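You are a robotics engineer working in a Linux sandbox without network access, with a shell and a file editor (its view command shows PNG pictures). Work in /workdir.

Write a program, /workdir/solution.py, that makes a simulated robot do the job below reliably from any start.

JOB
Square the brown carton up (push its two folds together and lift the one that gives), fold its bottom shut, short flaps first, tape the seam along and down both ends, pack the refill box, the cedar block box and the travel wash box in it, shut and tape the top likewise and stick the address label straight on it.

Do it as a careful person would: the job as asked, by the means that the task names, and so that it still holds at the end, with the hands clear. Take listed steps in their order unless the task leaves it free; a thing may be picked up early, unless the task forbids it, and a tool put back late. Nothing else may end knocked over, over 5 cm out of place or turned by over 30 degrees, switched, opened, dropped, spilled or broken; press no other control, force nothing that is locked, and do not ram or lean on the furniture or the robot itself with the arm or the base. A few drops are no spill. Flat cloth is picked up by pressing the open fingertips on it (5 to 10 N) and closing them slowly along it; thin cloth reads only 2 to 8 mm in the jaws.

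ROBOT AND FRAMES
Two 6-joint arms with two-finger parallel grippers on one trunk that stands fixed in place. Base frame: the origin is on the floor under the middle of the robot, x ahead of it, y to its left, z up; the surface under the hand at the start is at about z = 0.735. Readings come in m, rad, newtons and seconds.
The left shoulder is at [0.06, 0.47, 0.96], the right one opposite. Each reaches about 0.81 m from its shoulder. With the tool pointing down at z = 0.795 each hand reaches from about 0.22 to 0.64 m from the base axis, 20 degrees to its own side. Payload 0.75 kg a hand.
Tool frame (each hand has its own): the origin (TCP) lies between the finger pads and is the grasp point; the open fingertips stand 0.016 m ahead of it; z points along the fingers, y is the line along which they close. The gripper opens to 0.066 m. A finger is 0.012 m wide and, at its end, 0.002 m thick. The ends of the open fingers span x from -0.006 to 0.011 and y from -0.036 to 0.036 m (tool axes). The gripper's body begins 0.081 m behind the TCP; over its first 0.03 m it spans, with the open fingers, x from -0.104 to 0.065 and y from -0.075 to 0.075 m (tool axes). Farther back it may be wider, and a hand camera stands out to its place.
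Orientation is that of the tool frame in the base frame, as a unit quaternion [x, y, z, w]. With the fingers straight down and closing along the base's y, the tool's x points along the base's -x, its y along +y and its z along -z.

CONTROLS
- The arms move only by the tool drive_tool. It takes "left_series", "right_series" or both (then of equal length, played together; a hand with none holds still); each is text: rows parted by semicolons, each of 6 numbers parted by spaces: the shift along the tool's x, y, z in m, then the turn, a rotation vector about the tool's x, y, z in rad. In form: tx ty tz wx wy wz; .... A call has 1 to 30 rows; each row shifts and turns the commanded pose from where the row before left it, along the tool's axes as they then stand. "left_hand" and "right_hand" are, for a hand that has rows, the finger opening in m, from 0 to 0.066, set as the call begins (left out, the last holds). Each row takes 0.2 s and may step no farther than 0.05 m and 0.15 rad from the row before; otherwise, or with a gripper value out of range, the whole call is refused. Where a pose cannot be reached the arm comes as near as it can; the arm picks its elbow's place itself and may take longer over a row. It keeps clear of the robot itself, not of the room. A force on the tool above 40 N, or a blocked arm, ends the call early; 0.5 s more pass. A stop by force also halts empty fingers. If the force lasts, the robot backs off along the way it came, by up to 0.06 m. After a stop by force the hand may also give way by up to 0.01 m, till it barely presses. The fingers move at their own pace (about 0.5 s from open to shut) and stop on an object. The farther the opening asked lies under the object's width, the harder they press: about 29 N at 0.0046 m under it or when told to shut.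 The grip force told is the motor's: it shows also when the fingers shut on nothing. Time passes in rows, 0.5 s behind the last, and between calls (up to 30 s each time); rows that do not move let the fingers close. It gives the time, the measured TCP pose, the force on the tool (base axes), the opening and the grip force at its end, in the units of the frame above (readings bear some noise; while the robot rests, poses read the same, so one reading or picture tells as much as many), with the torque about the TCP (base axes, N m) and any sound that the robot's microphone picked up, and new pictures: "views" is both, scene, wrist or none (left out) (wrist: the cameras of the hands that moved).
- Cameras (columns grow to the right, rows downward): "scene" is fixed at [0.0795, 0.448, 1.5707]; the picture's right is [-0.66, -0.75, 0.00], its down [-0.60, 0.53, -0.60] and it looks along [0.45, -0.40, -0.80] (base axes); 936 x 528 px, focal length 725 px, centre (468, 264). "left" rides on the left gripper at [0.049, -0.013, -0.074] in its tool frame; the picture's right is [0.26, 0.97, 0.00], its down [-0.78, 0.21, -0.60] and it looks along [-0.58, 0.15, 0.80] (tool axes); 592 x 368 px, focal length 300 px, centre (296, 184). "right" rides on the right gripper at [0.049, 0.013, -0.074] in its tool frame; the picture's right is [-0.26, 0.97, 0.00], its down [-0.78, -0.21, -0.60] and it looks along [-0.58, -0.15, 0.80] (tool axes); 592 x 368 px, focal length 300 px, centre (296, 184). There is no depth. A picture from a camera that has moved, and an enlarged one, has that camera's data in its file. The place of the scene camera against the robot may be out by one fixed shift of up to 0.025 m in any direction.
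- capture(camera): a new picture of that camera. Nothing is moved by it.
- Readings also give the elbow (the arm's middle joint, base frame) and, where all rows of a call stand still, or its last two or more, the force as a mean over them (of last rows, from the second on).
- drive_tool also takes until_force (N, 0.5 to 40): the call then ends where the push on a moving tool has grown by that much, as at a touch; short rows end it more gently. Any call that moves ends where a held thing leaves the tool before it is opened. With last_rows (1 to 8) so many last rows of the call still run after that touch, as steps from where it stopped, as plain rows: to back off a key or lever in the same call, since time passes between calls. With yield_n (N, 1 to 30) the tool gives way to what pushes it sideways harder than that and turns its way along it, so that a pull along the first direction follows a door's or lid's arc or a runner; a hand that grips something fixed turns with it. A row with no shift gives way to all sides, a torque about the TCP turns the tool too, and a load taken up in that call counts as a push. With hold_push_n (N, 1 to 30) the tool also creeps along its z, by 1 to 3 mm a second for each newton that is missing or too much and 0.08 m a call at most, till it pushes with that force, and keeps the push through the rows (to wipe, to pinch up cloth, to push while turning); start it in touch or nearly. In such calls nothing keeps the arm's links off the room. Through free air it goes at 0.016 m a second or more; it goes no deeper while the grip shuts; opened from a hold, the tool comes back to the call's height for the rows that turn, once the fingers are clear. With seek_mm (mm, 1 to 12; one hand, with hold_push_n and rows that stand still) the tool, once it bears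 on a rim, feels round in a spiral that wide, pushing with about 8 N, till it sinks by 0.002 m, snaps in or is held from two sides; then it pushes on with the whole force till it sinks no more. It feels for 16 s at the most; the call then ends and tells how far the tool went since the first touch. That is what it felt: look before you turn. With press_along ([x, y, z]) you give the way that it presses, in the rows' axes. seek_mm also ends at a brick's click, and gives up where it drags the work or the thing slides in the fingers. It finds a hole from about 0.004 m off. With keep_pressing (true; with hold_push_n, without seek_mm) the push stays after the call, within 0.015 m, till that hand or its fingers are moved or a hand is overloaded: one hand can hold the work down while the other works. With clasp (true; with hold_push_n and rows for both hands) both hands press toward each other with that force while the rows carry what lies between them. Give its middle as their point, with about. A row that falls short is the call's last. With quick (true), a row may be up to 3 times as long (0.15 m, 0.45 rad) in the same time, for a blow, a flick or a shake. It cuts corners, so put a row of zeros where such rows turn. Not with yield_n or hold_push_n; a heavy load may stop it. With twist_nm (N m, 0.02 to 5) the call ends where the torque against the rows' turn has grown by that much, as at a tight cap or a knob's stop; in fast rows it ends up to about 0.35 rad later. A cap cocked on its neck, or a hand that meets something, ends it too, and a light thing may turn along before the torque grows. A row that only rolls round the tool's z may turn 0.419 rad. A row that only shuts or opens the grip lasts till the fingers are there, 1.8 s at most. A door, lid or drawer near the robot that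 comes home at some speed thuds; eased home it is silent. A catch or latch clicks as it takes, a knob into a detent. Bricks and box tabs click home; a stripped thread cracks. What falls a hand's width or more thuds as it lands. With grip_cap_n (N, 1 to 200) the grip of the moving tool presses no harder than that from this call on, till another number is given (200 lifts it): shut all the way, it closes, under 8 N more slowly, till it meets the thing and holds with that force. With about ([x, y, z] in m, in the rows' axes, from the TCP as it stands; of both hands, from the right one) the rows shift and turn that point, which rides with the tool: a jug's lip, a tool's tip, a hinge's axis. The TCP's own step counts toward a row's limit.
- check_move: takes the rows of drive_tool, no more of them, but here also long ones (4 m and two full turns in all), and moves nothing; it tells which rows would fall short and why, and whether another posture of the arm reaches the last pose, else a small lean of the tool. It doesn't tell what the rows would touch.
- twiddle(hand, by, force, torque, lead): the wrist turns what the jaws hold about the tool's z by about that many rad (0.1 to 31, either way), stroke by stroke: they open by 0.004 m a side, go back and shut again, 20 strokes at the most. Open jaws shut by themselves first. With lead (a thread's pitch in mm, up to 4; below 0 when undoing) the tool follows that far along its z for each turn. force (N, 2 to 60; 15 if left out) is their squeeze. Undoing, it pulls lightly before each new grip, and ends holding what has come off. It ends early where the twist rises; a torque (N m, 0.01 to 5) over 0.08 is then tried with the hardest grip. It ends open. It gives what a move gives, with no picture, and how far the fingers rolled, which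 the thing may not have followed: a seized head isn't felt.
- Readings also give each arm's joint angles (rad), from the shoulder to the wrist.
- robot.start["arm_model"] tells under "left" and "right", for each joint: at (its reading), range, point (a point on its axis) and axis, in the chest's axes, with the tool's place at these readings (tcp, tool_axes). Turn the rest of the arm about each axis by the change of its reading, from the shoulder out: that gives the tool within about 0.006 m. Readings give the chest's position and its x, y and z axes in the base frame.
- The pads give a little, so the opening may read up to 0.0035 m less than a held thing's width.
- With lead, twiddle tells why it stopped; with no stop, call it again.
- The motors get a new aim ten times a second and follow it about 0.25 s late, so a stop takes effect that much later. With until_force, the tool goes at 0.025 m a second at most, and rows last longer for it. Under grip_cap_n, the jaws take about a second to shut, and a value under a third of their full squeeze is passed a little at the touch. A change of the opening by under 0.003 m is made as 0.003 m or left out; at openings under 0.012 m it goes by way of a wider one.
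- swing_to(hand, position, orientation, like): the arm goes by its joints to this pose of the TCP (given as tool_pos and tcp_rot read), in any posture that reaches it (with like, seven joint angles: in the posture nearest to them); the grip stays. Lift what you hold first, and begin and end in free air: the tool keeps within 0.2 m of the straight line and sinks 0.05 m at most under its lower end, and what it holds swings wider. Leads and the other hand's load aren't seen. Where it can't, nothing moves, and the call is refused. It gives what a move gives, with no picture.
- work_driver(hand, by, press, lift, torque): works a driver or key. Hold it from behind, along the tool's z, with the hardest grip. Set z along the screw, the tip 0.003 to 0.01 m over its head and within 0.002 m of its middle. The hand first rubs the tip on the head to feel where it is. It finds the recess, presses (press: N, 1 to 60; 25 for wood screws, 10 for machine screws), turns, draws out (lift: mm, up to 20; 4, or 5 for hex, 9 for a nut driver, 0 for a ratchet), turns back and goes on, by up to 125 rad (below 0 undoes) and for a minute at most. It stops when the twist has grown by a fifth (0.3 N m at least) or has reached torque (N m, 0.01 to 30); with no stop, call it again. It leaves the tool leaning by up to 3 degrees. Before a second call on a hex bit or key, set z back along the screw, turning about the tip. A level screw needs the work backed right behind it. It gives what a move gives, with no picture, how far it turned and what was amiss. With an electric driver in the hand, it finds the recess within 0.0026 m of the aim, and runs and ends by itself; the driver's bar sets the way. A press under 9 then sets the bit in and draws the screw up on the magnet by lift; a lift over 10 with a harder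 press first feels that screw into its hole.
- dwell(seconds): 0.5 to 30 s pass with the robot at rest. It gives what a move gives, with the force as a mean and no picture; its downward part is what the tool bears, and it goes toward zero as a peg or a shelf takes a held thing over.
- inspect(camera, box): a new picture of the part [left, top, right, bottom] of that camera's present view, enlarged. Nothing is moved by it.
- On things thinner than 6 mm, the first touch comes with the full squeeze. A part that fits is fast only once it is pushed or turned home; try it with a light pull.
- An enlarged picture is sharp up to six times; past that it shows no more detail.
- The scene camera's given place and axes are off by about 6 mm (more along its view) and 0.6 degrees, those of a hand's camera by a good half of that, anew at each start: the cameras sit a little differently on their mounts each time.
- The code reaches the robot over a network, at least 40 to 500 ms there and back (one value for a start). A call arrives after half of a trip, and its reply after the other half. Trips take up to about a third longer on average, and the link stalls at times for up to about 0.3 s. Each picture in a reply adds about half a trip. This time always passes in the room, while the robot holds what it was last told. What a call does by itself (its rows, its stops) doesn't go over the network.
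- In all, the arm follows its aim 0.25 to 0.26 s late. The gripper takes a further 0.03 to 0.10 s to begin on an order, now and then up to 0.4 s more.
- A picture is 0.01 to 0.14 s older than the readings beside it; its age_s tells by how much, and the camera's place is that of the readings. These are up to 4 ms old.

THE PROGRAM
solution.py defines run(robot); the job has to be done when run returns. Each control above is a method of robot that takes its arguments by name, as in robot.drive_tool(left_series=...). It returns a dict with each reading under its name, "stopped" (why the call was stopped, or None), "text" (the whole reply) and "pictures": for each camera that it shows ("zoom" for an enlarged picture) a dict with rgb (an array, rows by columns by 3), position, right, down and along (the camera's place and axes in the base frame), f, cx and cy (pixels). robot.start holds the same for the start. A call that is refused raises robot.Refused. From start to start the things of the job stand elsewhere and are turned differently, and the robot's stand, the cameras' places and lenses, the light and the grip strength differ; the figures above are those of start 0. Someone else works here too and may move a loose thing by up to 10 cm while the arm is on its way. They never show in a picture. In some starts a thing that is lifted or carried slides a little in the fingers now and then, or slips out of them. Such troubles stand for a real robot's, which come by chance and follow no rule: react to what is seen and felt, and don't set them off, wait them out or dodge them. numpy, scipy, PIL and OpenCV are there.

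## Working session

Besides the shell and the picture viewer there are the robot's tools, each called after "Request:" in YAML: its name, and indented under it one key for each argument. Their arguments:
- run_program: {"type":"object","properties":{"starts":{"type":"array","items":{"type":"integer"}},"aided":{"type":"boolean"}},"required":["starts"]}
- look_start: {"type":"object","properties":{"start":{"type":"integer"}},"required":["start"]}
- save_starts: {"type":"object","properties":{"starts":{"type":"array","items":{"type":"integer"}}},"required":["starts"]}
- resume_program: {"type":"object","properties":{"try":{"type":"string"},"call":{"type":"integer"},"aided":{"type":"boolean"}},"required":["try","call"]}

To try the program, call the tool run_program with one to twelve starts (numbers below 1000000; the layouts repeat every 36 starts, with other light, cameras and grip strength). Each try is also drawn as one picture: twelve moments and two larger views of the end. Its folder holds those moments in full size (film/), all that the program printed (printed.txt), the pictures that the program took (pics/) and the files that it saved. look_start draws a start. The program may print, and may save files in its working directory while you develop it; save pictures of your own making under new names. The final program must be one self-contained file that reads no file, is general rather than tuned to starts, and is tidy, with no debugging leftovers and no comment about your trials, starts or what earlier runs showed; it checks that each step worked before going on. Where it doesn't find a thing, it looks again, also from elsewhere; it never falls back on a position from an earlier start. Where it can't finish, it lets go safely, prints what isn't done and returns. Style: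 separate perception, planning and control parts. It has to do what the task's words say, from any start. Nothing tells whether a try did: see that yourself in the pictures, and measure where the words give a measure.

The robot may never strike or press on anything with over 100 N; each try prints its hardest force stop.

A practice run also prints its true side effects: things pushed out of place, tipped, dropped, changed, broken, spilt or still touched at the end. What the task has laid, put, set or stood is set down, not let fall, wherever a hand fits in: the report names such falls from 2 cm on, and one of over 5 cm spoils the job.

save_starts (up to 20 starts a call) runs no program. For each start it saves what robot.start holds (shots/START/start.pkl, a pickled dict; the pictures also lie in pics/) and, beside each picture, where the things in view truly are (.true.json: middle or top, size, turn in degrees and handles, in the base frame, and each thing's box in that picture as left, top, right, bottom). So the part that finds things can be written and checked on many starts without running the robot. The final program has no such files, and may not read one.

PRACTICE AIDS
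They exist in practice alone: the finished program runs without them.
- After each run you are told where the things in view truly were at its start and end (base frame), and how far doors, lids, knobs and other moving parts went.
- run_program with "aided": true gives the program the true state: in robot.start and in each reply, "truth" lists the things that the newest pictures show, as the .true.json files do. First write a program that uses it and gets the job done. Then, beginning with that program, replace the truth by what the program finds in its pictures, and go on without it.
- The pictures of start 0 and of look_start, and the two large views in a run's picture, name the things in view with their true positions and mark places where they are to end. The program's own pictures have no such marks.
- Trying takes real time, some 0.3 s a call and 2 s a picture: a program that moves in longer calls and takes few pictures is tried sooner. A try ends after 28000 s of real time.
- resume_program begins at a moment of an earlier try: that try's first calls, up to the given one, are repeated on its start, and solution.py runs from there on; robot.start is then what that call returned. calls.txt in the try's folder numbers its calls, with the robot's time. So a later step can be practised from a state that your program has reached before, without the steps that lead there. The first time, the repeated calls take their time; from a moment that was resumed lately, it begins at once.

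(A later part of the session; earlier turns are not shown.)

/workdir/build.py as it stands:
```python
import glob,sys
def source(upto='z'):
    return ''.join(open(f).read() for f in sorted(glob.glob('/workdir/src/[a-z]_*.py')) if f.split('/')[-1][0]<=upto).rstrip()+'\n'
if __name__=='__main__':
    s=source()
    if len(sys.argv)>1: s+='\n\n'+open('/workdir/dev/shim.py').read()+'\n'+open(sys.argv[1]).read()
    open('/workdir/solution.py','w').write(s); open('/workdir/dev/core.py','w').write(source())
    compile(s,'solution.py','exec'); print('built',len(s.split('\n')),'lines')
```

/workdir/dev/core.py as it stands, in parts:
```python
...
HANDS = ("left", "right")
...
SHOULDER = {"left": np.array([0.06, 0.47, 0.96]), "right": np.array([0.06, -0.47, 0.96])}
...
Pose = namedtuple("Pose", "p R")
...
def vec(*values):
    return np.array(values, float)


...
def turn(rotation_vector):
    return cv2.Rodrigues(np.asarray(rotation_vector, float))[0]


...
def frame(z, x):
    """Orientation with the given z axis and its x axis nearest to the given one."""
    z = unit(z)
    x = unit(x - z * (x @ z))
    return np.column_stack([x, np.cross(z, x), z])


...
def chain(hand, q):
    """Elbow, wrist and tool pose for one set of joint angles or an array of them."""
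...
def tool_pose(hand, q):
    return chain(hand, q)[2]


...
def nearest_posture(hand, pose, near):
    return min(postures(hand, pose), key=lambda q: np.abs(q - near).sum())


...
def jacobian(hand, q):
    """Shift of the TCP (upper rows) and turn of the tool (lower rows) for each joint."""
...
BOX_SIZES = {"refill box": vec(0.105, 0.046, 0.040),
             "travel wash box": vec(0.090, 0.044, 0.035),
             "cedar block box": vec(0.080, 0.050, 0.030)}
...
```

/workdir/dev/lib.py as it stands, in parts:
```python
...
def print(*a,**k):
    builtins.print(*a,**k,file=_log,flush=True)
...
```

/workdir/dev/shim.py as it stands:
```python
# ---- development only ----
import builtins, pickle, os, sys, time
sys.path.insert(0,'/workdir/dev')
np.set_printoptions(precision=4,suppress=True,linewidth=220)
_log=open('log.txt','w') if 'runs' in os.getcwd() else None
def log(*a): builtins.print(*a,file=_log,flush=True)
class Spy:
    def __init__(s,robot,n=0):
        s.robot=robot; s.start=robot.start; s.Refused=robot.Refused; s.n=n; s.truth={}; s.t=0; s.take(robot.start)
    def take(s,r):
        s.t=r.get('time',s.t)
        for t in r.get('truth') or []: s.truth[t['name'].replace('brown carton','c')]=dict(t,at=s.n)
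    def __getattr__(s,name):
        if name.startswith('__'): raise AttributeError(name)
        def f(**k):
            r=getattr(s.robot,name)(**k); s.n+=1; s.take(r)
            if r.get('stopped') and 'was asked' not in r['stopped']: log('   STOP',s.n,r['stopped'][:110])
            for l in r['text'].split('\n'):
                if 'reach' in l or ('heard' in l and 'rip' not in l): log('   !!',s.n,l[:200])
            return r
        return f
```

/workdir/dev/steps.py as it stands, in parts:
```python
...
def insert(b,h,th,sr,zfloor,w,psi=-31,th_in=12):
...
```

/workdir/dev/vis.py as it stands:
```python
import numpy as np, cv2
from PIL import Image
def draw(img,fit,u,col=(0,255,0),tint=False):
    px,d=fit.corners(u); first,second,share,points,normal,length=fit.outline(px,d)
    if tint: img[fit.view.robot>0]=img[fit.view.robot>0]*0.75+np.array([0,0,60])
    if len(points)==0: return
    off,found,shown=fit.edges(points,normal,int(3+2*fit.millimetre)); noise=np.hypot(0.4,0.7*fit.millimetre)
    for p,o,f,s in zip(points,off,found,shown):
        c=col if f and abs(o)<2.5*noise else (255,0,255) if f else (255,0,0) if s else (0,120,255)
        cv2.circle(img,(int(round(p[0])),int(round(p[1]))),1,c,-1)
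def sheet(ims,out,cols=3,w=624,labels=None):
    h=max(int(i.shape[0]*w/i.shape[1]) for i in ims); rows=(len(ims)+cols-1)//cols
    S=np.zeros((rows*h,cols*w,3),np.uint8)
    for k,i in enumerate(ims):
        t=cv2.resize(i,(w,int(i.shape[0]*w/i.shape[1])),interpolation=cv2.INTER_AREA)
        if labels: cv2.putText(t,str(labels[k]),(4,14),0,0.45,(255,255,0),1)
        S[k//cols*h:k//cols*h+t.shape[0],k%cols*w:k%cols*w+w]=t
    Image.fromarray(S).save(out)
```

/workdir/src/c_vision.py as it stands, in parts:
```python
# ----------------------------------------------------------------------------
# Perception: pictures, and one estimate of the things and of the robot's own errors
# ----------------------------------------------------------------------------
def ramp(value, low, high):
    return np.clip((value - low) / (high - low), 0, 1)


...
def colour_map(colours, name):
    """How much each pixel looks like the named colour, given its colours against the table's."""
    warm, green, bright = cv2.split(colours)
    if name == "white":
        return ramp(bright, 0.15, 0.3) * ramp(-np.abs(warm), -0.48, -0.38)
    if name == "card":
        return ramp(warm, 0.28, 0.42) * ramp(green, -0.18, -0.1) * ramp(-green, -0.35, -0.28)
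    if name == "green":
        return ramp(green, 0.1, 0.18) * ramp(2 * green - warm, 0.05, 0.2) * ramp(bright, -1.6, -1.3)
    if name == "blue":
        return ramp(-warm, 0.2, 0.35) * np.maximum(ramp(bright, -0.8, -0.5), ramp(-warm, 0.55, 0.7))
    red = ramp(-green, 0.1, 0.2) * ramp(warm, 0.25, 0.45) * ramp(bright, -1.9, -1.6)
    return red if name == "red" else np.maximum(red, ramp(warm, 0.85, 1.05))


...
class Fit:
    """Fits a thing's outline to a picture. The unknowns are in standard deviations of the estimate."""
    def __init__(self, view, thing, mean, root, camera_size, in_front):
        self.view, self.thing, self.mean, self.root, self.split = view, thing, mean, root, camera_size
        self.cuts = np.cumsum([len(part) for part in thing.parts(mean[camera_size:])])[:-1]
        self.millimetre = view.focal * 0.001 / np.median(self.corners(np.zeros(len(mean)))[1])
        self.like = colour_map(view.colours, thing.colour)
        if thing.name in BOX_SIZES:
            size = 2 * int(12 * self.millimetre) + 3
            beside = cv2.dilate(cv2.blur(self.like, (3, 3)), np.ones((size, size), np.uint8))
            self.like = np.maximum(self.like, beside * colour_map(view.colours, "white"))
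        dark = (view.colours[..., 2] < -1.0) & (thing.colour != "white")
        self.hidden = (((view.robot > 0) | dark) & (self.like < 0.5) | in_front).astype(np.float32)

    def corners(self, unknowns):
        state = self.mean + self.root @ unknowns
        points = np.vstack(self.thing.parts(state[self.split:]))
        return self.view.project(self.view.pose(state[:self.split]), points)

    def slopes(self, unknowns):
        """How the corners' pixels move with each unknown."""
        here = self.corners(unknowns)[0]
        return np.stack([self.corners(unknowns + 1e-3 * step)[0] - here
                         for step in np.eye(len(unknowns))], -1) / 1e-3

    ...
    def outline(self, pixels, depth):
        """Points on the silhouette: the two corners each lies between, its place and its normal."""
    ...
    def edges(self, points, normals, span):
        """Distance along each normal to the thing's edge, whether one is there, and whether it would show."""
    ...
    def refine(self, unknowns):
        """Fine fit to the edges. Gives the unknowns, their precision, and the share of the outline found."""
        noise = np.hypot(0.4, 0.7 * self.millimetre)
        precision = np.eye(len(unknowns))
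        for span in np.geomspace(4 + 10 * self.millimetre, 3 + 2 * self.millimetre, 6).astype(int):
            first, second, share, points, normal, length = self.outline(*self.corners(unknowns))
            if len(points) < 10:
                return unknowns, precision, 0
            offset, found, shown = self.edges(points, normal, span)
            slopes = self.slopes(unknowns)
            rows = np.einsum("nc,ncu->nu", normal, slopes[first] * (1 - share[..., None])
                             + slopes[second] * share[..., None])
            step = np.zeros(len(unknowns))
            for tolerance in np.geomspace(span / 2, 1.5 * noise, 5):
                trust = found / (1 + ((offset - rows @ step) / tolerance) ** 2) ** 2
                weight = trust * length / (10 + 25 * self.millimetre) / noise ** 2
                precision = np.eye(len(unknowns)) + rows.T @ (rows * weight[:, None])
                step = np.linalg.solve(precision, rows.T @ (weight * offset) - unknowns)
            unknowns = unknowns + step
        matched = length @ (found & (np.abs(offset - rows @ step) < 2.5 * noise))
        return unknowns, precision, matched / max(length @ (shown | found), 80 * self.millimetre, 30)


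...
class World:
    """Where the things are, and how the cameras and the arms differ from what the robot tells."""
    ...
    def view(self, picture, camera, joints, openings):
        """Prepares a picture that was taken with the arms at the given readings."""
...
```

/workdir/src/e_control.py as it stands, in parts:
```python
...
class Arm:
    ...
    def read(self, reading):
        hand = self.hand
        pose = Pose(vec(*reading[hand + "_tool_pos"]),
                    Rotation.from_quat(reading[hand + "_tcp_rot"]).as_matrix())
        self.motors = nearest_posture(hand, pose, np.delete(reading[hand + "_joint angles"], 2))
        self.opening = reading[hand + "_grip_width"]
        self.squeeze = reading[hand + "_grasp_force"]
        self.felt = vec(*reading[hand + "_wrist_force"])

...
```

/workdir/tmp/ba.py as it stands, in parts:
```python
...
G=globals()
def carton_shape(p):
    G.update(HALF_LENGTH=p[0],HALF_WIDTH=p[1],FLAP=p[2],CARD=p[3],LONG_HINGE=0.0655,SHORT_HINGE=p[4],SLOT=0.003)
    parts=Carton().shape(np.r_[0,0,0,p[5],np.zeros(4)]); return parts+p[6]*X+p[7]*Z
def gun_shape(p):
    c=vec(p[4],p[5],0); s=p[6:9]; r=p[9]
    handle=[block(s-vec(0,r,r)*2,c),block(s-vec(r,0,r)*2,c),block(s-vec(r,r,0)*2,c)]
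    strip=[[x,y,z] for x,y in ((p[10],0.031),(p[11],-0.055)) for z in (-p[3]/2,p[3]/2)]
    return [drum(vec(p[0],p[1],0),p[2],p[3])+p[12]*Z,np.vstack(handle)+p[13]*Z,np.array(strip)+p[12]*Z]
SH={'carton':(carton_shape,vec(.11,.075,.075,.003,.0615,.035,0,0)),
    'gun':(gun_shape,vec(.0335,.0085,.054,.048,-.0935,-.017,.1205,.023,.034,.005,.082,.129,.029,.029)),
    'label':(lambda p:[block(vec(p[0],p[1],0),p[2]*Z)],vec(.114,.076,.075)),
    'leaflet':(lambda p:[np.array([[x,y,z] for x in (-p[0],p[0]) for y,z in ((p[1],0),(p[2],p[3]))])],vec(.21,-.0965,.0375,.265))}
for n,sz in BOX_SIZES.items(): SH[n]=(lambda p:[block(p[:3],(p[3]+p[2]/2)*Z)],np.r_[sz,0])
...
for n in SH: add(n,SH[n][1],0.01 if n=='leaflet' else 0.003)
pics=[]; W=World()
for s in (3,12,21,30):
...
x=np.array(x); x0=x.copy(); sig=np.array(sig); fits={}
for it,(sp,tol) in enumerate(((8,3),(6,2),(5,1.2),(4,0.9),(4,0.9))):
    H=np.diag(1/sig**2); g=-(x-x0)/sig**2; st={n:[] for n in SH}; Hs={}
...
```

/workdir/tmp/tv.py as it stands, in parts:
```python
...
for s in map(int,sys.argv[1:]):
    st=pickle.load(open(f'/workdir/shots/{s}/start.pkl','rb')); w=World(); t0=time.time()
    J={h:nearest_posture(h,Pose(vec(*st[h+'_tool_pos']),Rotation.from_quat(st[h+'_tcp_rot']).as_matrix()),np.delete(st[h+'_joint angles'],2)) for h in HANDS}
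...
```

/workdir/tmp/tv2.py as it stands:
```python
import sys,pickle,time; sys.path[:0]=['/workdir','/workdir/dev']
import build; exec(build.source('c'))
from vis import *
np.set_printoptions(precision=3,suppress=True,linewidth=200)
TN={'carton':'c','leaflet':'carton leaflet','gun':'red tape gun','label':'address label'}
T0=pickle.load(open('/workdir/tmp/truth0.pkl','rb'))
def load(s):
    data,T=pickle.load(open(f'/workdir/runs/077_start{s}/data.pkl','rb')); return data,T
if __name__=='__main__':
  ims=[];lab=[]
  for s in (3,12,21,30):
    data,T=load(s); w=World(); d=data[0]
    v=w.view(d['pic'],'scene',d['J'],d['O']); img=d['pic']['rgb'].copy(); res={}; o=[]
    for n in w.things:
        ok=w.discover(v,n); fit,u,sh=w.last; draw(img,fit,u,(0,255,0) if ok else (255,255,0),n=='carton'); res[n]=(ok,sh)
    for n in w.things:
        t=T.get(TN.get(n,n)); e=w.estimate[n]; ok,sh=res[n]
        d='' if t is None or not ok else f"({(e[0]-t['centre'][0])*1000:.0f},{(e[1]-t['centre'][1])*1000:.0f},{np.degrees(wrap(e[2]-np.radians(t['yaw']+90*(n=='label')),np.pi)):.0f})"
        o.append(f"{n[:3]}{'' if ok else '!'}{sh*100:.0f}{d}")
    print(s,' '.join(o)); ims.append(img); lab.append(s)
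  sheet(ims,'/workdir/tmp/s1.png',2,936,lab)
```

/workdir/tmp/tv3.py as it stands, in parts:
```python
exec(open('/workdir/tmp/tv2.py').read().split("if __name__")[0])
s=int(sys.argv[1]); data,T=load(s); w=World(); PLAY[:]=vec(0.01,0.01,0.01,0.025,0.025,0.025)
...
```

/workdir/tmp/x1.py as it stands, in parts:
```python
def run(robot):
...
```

```bash
cd /workdir; python3 - <<'E'
s=open('tmp/ba.py').read()
a=s.index('def carton_shape'); b=s.index('def gun_shape')
s=s[:a]+'''def sheet_(u0,z0,u1,z1,h): return np.array([[u,w,z] for u,z in ((u0,z0),(u1,z1)) for w in (-h,h)])
def carton_shape(p):
    u0,u0f,u2,u2f,h1,h2,z0,z1,z2,h3=p
    return [sheet_(u0,z0,0.04,z1,0.0625),sheet_(u0f,z0,0.04,z1,h2),sheet_(0.04,z1,u2,z1,0.0655),sheet_(0.04,z1,u2f,z1,h1),sheet_(u0f,z2,0.04,z2,h3)]
'''+s[b:]
s=s.replace("vec(.11,.075,.075,.003,.0615,.035,0,0)","vec(-.11,-.107,.26,.257,.1405,.1365,.006,.0115,.003,.1405)")
s=s.replace("pics=[]; W=World()","sig[idx['label'][2]]=0.0002\nfor n in BOX_SIZES: sig[idx[n][3]]=0.0004\npics=[]; W=World()")
s=s.replace("((8,3),(6,2),(5,1.2),(4,0.9),(4,0.9))","((8,3),(6,2),(5,1.2),(4,0.9),(4,0.9),(4,0.9),(4,0.9))").replace("vec(.21,-.0965,.0375,.265)","vec(.21,-.096,.055,.263)")
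open('tmp/ba.py','w').write(s)
E
python3 tmp/ba.py
cat > tmp/reg.py <<'E'
import sys,pickle; sys.path[:0]=['/workdir','/workdir/dev']
import build; exec(build.source('b'))
np.set_printoptions(precision=2,suppress=True,linewidth=200)
D=pickle.load(open('/workdir/tmp/ba.pkl','rb'))
from scipy.optimize import least_squares
def grav(h,q):
    e,w,t=chain(h,q); J=jacobian(h,q)
    tau=np.zeros(6)
    for m,p,n in ((0.8,(e+SHOULDER[h])/2,2),(0.75,(e+w)/2+0.1*(w-e),3),(0.85,t.p+t.R@vec(-0.008,0,-0.115),6)):
        tau[:n]+=((J[:3]+np.cross(J[3:].T,p-t.p).T).T@(-9.81*m*Z))[:n]
    return tau
def rows(s,h):
    out=[]
    for s_,k,cam,J,way,pic,pose,H in D:
        if s_==s and cam==h:
            q=J[h]; t=tool_pose(h,q); R=frame(pic['along'],pic['right']); m=Pose(t.R.T@(pic['position']-t.p),t.R.T@R)
            out.append((q,way[h],grav(h,q),m,Pose(*pose),H))
    return out
def resid(h,r,dq,mt):
    q,way,tau,m,pose,H=r; t=tool_pose(h,q+dq); p=t.p+t.R@(m.p+mt[:3]); R=t.R@turn(mt[3:])@m.R
    return np.r_[pose.p-p,Rotation.from_matrix(pose.R@R.T).as_rotvec()]
def fit(s,h,extra,nx,show=False):
    R=rows(s,h); L=[np.linalg.cholesky(np.linalg.inv(np.linalg.inv(r[5]+1e3*np.eye(6))+np.diag([.0004]*3+[.001]*3)**2)).T for r in R]
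    def f(x): return np.r_[np.concatenate([l@resid(h,r,x[6:12]+extra(r,x[12:]),x[:6]) for l,r in zip(L,R)]),x[:3]/.004,x[3:6]/.006,x[6:]/.05]
    o=least_squares(f,np.zeros(12+nx),loss='soft_l1',x_scale=0.01); x=o.x
    E=np.array([resid(h,r,x[6:12]+extra(r,x[12:]),x[:6]) for r in R])
    return x,np.sqrt(2*o.cost/len(R)/6),E,R
if __name__=='__main__':
  M={'const':(lambda r,x:0,0),'grav':(lambda r,x:x*r[2]*vec(0,.2,.3,1,1,1),6),'sign':(lambda r,x:x*np.tanh(r[2]/0.05),6),'way':(lambda r,x:x*r[1],6),'gain':(lambda r,x:x*r[0],6),'sin':(lambda r,x:x[:6]*np.sin(r[0])+x[6:]*np.cos(r[0]),12)}
  for s in (3,12,21,30):
    for h in HANDS:
        print(s,h)
        for n,(e,nx) in M.items():
            x,c,E,R=fit(s,h,e,nx); print(f'   {n:6s} chi {c:.2f} med mm {np.median(np.linalg.norm(E[:,:3],axis=1))*1000:.1f} deg {np.degrees(np.median(np.linalg.norm(E[:,3:],axis=1))):.2f}',np.degrees(x[12:18] if nx else x[6:12]),'' if nx else x[:3]*1000)
E
python3 tmp/reg.py
```

```text
0 {'car': 0.5, 'gun': 0.71, 'lab': 1.01, 'lea': 0.97, 'ref': 0.97, 'tra': 1.24, 'ced': 0.91}
1 {'car': 0.27, 'gun': 0.3, 'lab': 0.22, 'lea': 0.84, 'ref': 0.59, 'tra': 0.56, 'ced': 0.46}
2 {'car': 0.25, 'gun': 0.25, 'lab': 0.19, 'lea': 0.75, 'ref': 0.44, 'tra': 0.45, 'ced': 0.42}
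3 {'car': 0.22, 'gun': 0.21, 'lab': 0.16, 'lea': 0.69, 'ref': 0.34, 'tra': 0.36, 'ced': 0.35}
4 {'car': 0.2, 'gun': 0.19, 'lab': 0.16, 'lea': 0.23, 'ref': 0.29, 'tra': 0.32, 'ced': 0.32}
5 {'car': 0.2, 'gun': 0.19, 'lab': 0.17, 'lea': 0.14, 'ref': 0.27, 'tra': 0.33, 'ced': 0.3}
6 {'car': 0.2, 'gun': 0.19, 'lab': 0.18, 'lea': 0.12, 'ref': 0.27, 'tra': 0.32, 'ced': 0.28}
carton [-110.7 -106.8  261.1  257.9  141.5  138.2    4.    10.3    2.8  140.6]
gun [ 36.8   9.9  53.2  49.5 -87.5 -16.6 130.3  21.   32.7   3.4  85.3 128.   28.6  28.1]
label [114.8  77.6  73.9]
leaflet [211.1 -94.8  56.4 261.4]
refill box [104.9  45.1  39.   -1.3]
travel wash box [89.8 43.2 32.9 -1.3]
cedar block box [79.7 49.  28.7 -1.4]
3 left
   const  chi 1.56 med mm 3.1 deg 0.38 [ 0.98  0.25  0.04 -2.77 -0.35  0.71] [-3.36 -0.84  7.86]
   grav   chi 1.49 med mm 2.9 deg 0.42 [ 0.   -0.13  0.57  0.07  0.55  2.65] 
   sign   chi 1.50 med mm 3.0 deg 0.41 [-0.    0.12 -0.01  0.02  0.13  0.23] 
   way    chi 1.53 med mm 3.1 deg 0.40 [-0.01 -0.05 -0.02 -0.02 -0.01  0.06] 
   gain   chi 1.52 med mm 2.9 deg 0.42 [ 0.17 -0.3  -0.16 -0.06 -0.17  0.05] 
   sin    chi 1.46 med mm 2.8 deg 0.39 [ 1.27  0.94 -1.28  0.04  0.73  0.18] 
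3 right
   const  chi 1.68 med mm 4.3 deg 0.53 [ 0.22 -0.29  0.94  0.78 -2.48  3.17] [-0.35  0.18 -0.27]
   grav   chi 1.41 med mm 3.2 deg 0.36 [ 0.    0.6  -0.36  1.11  0.62 -0.64] 
   sign   chi 1.49 med mm 3.2 deg 0.36 [ 0.   -0.4   0.62  0.31  0.04 -0.06] 
   way    chi 1.60 med mm 3.9 deg 0.46 [-0.03  0.05  0.02 -0.15  0.07 -0.05] 
   gain   chi 1.38 med mm 3.4 deg 0.32 [ 0.55  0.4  -0.32 -0.81 -0.44  0.03] 
   sin    chi 1.30 med mm 3.4 deg 0.29 [ 0.81  1.21 -0.52 -0.8  -0.51  0.24] 
12 left
   const  chi 1.25 med mm 2.9 deg 0.28 [-0.07  0.42 -0.62 -0.79  1.61 -0.92] [ 3.53 -7.03 -8.15]
   grav   chi 1.18 med mm 2.9 deg 0.32 [ 0.   -0.41 -0.62  0.04  0.2   0.52] 
   sign   chi 1.24 med mm 2.9 deg 0.27 [ 0.    0.21 -0.33  0.02  0.04  0.01] 
   way    chi 1.21 med mm 2.9 deg 0.31 [-0.04 -0.03  0.01 -0.   -0.01 -0.06] 
   gain   chi 1.18 med mm 2.9 deg 0.32 [-0.02 -0.13  0.15 -0.06 -0.04 -0.02] 
   sin    chi 1.15 med mm 2.5 deg 0.29 [-0.98 -0.37  0.25  0.1  -0.15 -0.08] 
12 right
   const  chi 1.51 med mm 3.6 deg 0.45 [ 0.74  0.6  -0.24 -2.87  0.37  0.39] [-1.73  4.03  1.94]
   grav   chi 1.51 med mm 3.6 deg 0.46 [ 0.    0.13  0.88  0.05 -0.09 -0.68] 
   sign   chi 1.51 med mm 3.5 deg 0.44 [-0.    0.27 -0.11  0.03  0.05 -0.05] 
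   way    chi 1.50 med mm 3.6 deg 0.45 [-0.    0.05  0.02  0.01  0.02 -0.02] 
   gain   chi 1.51 med mm 3.5 deg 0.45 [-0.08  0.05  0.02 -0.02  0.11 -0.  ] 
   sin    chi 1.48 med mm 3.4 deg 0.42 [-0.19  0.7  -0.15 -0.03  1.46 -0.04] 
21 left
   const  chi 1.47 med mm 2.9 deg 0.41 [ 1.5   0.29  0.09 -4.48 -0.41  2.46] [ 1.7  -3.19 -1.35]
   grav   chi 1.42 med mm 2.8 deg 0.38 [ 0.   -0.07 -0.2   0.01  0.5   4.19] 
   sign   chi 1.42 med mm 2.8 deg 0.37 [ 0.    0.14 -0.    0.02  0.11  0.25] 
   way    chi 1.46 med mm 2.7 deg 0.39 [-0.02 -0.02 -0.01 -0.02 -0.04  0.01] 
   gain   chi 1.45 med mm 2.7 deg 0.39 [-0.15 -0.16  0.03 -0.04  0.03 -0.01] 
   sin    chi 1.43 med mm 2.6 deg 0.39 [ 0.23 -0.42 -0.09 -0.05  0.52  0.03] 
21 right
   const  chi 1.37 med mm 3.3 deg 0.38 [-0.84 -0.62  0.65  2.45 -0.44  1.04] [-0.52 -0.15 -0.13]
   grav   chi 1.26 med mm 3.3 deg 0.36 [-0.    0.37 -0.69  0.5   0.83 -0.72] 
   sign   chi 1.31 med mm 3.4 deg 0.35 [-0.   -0.4   0.36  0.12  0.06 -0.06] 
   way    chi 1.28 med mm 3.3 deg 0.36 [-0.01 -0.01  0.02 -0.12  0.06  0.08] 
   gain   chi 1.22 med mm 3.6 deg 0.36 [ 0.09  0.23 -0.14 -0.39 -0.18  0.11] 
   sin    chi 1.17 med mm 3.2 deg 0.37 [ 0.75  0.19  0.06 -0.3  -0.23  0.31] 
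30 left
   const  chi 1.50 med mm 3.0 deg 0.36 [ 1.1   0.18  0.03 -2.99 -0.89 -1.33] [ 3.47 -2.54  2.04]
   grav   chi 1.49 med mm 2.9 deg 0.38 [-0.   -0.03 -0.05  0.4   0.21  0.63] 
   sign   chi 1.49 med mm 2.9 deg 0.36 [0.   0.07 0.01 0.08 0.06 0.05] 
   way    chi 1.49 med mm 3.0 deg 0.34 [-0.02 -0.04 -0.03 -0.04  0.   -0.01] 
   gain   chi 1.48 med mm 3.0 deg 0.34 [ 0.19  0.14  0.15 -0.15  0.15 -0.  ] 
   sin    chi 1.43 med mm 2.9 deg 0.35 [ 0.85  1.88 -0.36  0.08  1.81  0.14] 
30 right
   const  chi 1.05 med mm 2.1 deg 0.24 [ 0.21 -0.09  0.57 -0.27 -1.35 -0.56] [-1.29  1.15 -2.44]
   grav   chi 1.02 med mm 2.2 deg 0.22 [ 0.   -0.02 -0.12  0.25  0.43  0.24] 
   sign   chi 1.02 med mm 2.1 deg 0.26 [ 0.   -0.06  0.28  0.04  0.07  0.01] 
   way    chi 1.04 med mm 2.1 deg 0.22 [-0.01 -0.    0.02 -0.03  0.02  0.01] 
   gain   chi 1.03 med mm 2.2 deg 0.22 [ 0.02 -0.07 -0.05 -0.14 -0.12  0.01] 
   sin    chi 1.02 med mm 2.1 deg 0.22 [-0.12 -0.19 -0.03 -0.18 -0.48  0.02] 
```

```bash
cd /workdir
python3 - <<'E'
import numpy as np, sys
sys.path.insert(0,'dev'); from vis import *
ims=[]
for h in ('left','right'):
    m=np.mean([np.array(Image.open(f'shots/{s}/pics/000_{h}.png').convert('RGB')) for s in range(36)],0); ims.append(m.astype(np.uint8))
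for h in ('left','right'):
    a=np.array(Image.open(f'shots/7/pics/000_{h}.png').convert('RGB'))/255.; ims.append((a**0.5*255).astype(np.uint8))
sheet(ims,'tmp/s1.png',2,888)
E
```

```text
(no output)
```

View /workdir/tmp/s1.png

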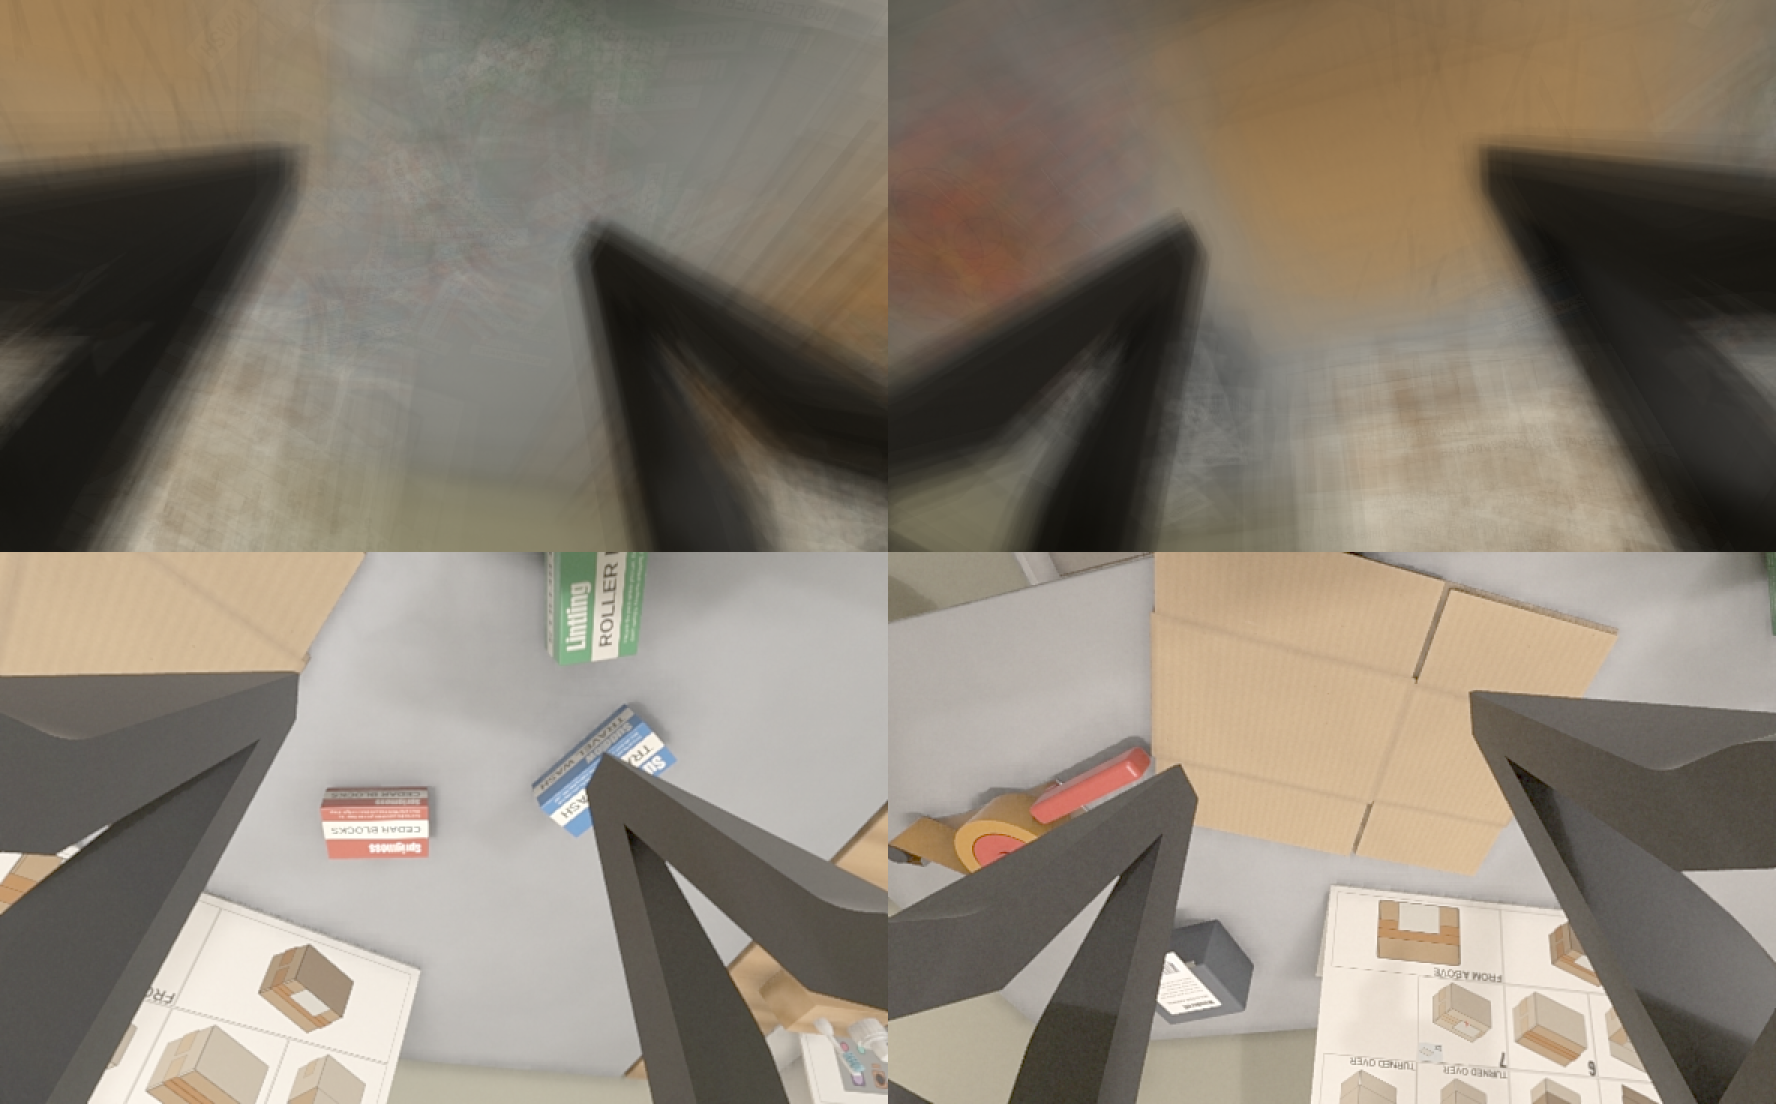

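```bash
cd /workdir; python3 - <<'E'
s=open('src/c_vision.py').read()
s=s.replace('''    if name == "card":''','''    if name == "dark":
        return ramp(-bright, 0.45, 0.75)
    if name == "card":''')
s=s.replace('''(thing.colour != "white")''','''(thing.colour not in ("white", "dark"))''')
open('src/c_vision.py','w').write(s)
E
cat > tmp/fing.py <<'E'
exec(open('/workdir/tmp/tv2.py').read().split("if __name__")[0])
def shape(p):
    w=np.array([[p[0],p[2],p[3]],[p[1],p[2],p[3]],[p[0],p[2]+.002,p[3]],[p[1],p[2]+.002,p[3]],[p[4],p[6],-.025],[p[5],p[6],-.025],[p[7],p[8],-.025],[p[9],p[8],-.025]])+0.033*Y
    return [w,w*vec(1,-1,1)]
class PT(Thing):
    def parts(s,st): return shape(st)
p0=vec(-.006,.006,0,.016,-.015,.015,0,.012,.016,-.012)
x=np.r_[p0,np.zeros(72*6)]; x0=x.copy(); sig=np.r_[[.003,.003,.002,.001,.01,.01,.001,.01,.01,.01],np.tile([.003]*3+[.005]*3,72)]
F=[]
for s in range(36):
    st=pickle.load(open(f'/workdir/shots/{s}/start.pkl','rb')); w=World()
    J={h:nearest_posture(h,Pose(vec(*st[h+'_tool_pos']),Rotation.from_quat(st[h+'_tcp_rot']).as_matrix()),np.delete(st[h+'_joint angles'],2)) for h in HANDS}
    for h in HANDS:
        v=w.view(st['pictures'][h],h,J,{h:0.066 for h in HANDS}); v.joints=None; v.given=v.mount; v.robot[:]=0
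        F.append((Fit(v,PT('f','dark',None),np.r_[np.zeros(6),p0],np.eye(16)*0.01,6,np.zeros(v.size,bool)),st['pictures'][h]['rgb']))
        if s<2: print(h,v.mount.p*1000,v.mount.R[:,2],v.mount.R[:,0])
for it,(sp,tol) in enumerate(((35,15),(30,10),(20,5),(12,3),(8,2),(6,1),(5,1),(5,1))):
    H=np.diag(1/sig**2); g=-(x-x0)/sig**2; O=[]
    for k,(f,_) in enumerate(F):
        ids=np.r_[10+6*k+np.arange(6),np.arange(10)]; f.mean=x[ids]; u=np.zeros(16); a,b,sh,pt,nr,ln=f.outline(*f.corners(u))
        off,fo,shown=f.edges(pt,nr,sp); S=f.slopes(u)*100; rows=np.einsum('nc,ncu->nu',nr,S[a]*(1-sh[...,None])+S[b]*sh[...,None])
        fo=fo&((a%8<4)|(b%8<4))
        wt=fo/(1+(off/tol)**2)**2*ln/20/.5**2; H[np.ix_(ids,ids)]+=rows.T@(rows*wt[:,None]); g[ids]+=rows.T@(wt*off); O+=list(off[fo])
    x=x+np.linalg.solve(H,g); print(it,np.median(np.abs(O)),x[:10]*1000)
M=x[10:].reshape(36,2,6); print(M.mean(0)*1000,M.std(0)*1000); print(M[[3,12,21,30],:,:3].reshape(4,6)*1000)
ims=[]
for k in (0,1,14,15,40,41):
    f,img=F[k]; img=img.copy(); f.millimetre=1; draw(img,f,np.zeros(16)); ims.append(img)
sheet(ims,'/workdir/tmp/s1.png',3,592)
E
python3 tmp/fing.py
```

```text
left [ 48.839 -13.945 -74.38 ] [-0.579  0.154  0.801] [ 0.257  0.966 -0.   ]
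right [ 48.31   12.493 -74.09 ] [-0.577 -0.154  0.802] [-0.258  0.966 -0.001]
left [ 49.718 -12.155 -74.288] [-0.578  0.151  0.802] [0.255 0.967 0.001]
right [ 49.434  12.755 -74.053] [-0.577 -0.154  0.802] [-0.257  0.966  0.001]
0 10.311954945325851 [ -0.435   9.081  -1.047  12.105 -15.05   15.      2.142  17.168  15.744 -12.   ]
1 1.1690738722682 [ -0.955   8.517  -0.793  13.593 -15.218  15.      2.901  17.137  15.452 -12.   ]
2 0.1794719099998474 [ -1.155   8.419  -0.672  13.847 -14.601  15.      2.844  16.883  16.311 -12.   ]
3 0.08268024027347565 [ -1.369   8.28   -0.495  14.056 -14.743  15.      3.018  16.663  16.945 -12.   ]
4 0.06676415354013443 [ -1.322   8.328  -0.525  13.947 -14.609  15.      2.968  16.64   17.003 -12.   ]
5 0.06264257058501244 [ -1.254   8.386  -0.573  13.82  -14.49   15.      2.912  16.64   17.008 -12.   ]
6 0.06057420372962952 [ -1.271   8.376  -0.558  13.844 -14.513  15.      2.931  16.624  17.069 -12.   ]
7 0.060887329280376434 [ -1.285   8.366  -0.546  13.873 -14.54   15.      2.946  16.616  17.105 -12.   ]
[[-0.453  0.266  1.677  0.172  0.392 -0.464]
 [ 0.244 -0.343 -1.214 -0.016 -0.366  0.51 ]] [[2.383 2.542 4.547 2.606 3.24  2.652]
 [2.315 2.342 2.634 2.589 2.723 3.171]]
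[[ -2.165  -1.207   4.025  -0.476  -1.028   1.462]
 [  5.666  -8.126 -11.02   -0.068   3.01   -3.782]
 [  2.869  -1.078  -3.354   1.093  -0.217  -3.3  ]
 [  2.529  -0.767  -0.769   0.144   0.765  -2.822]]
```

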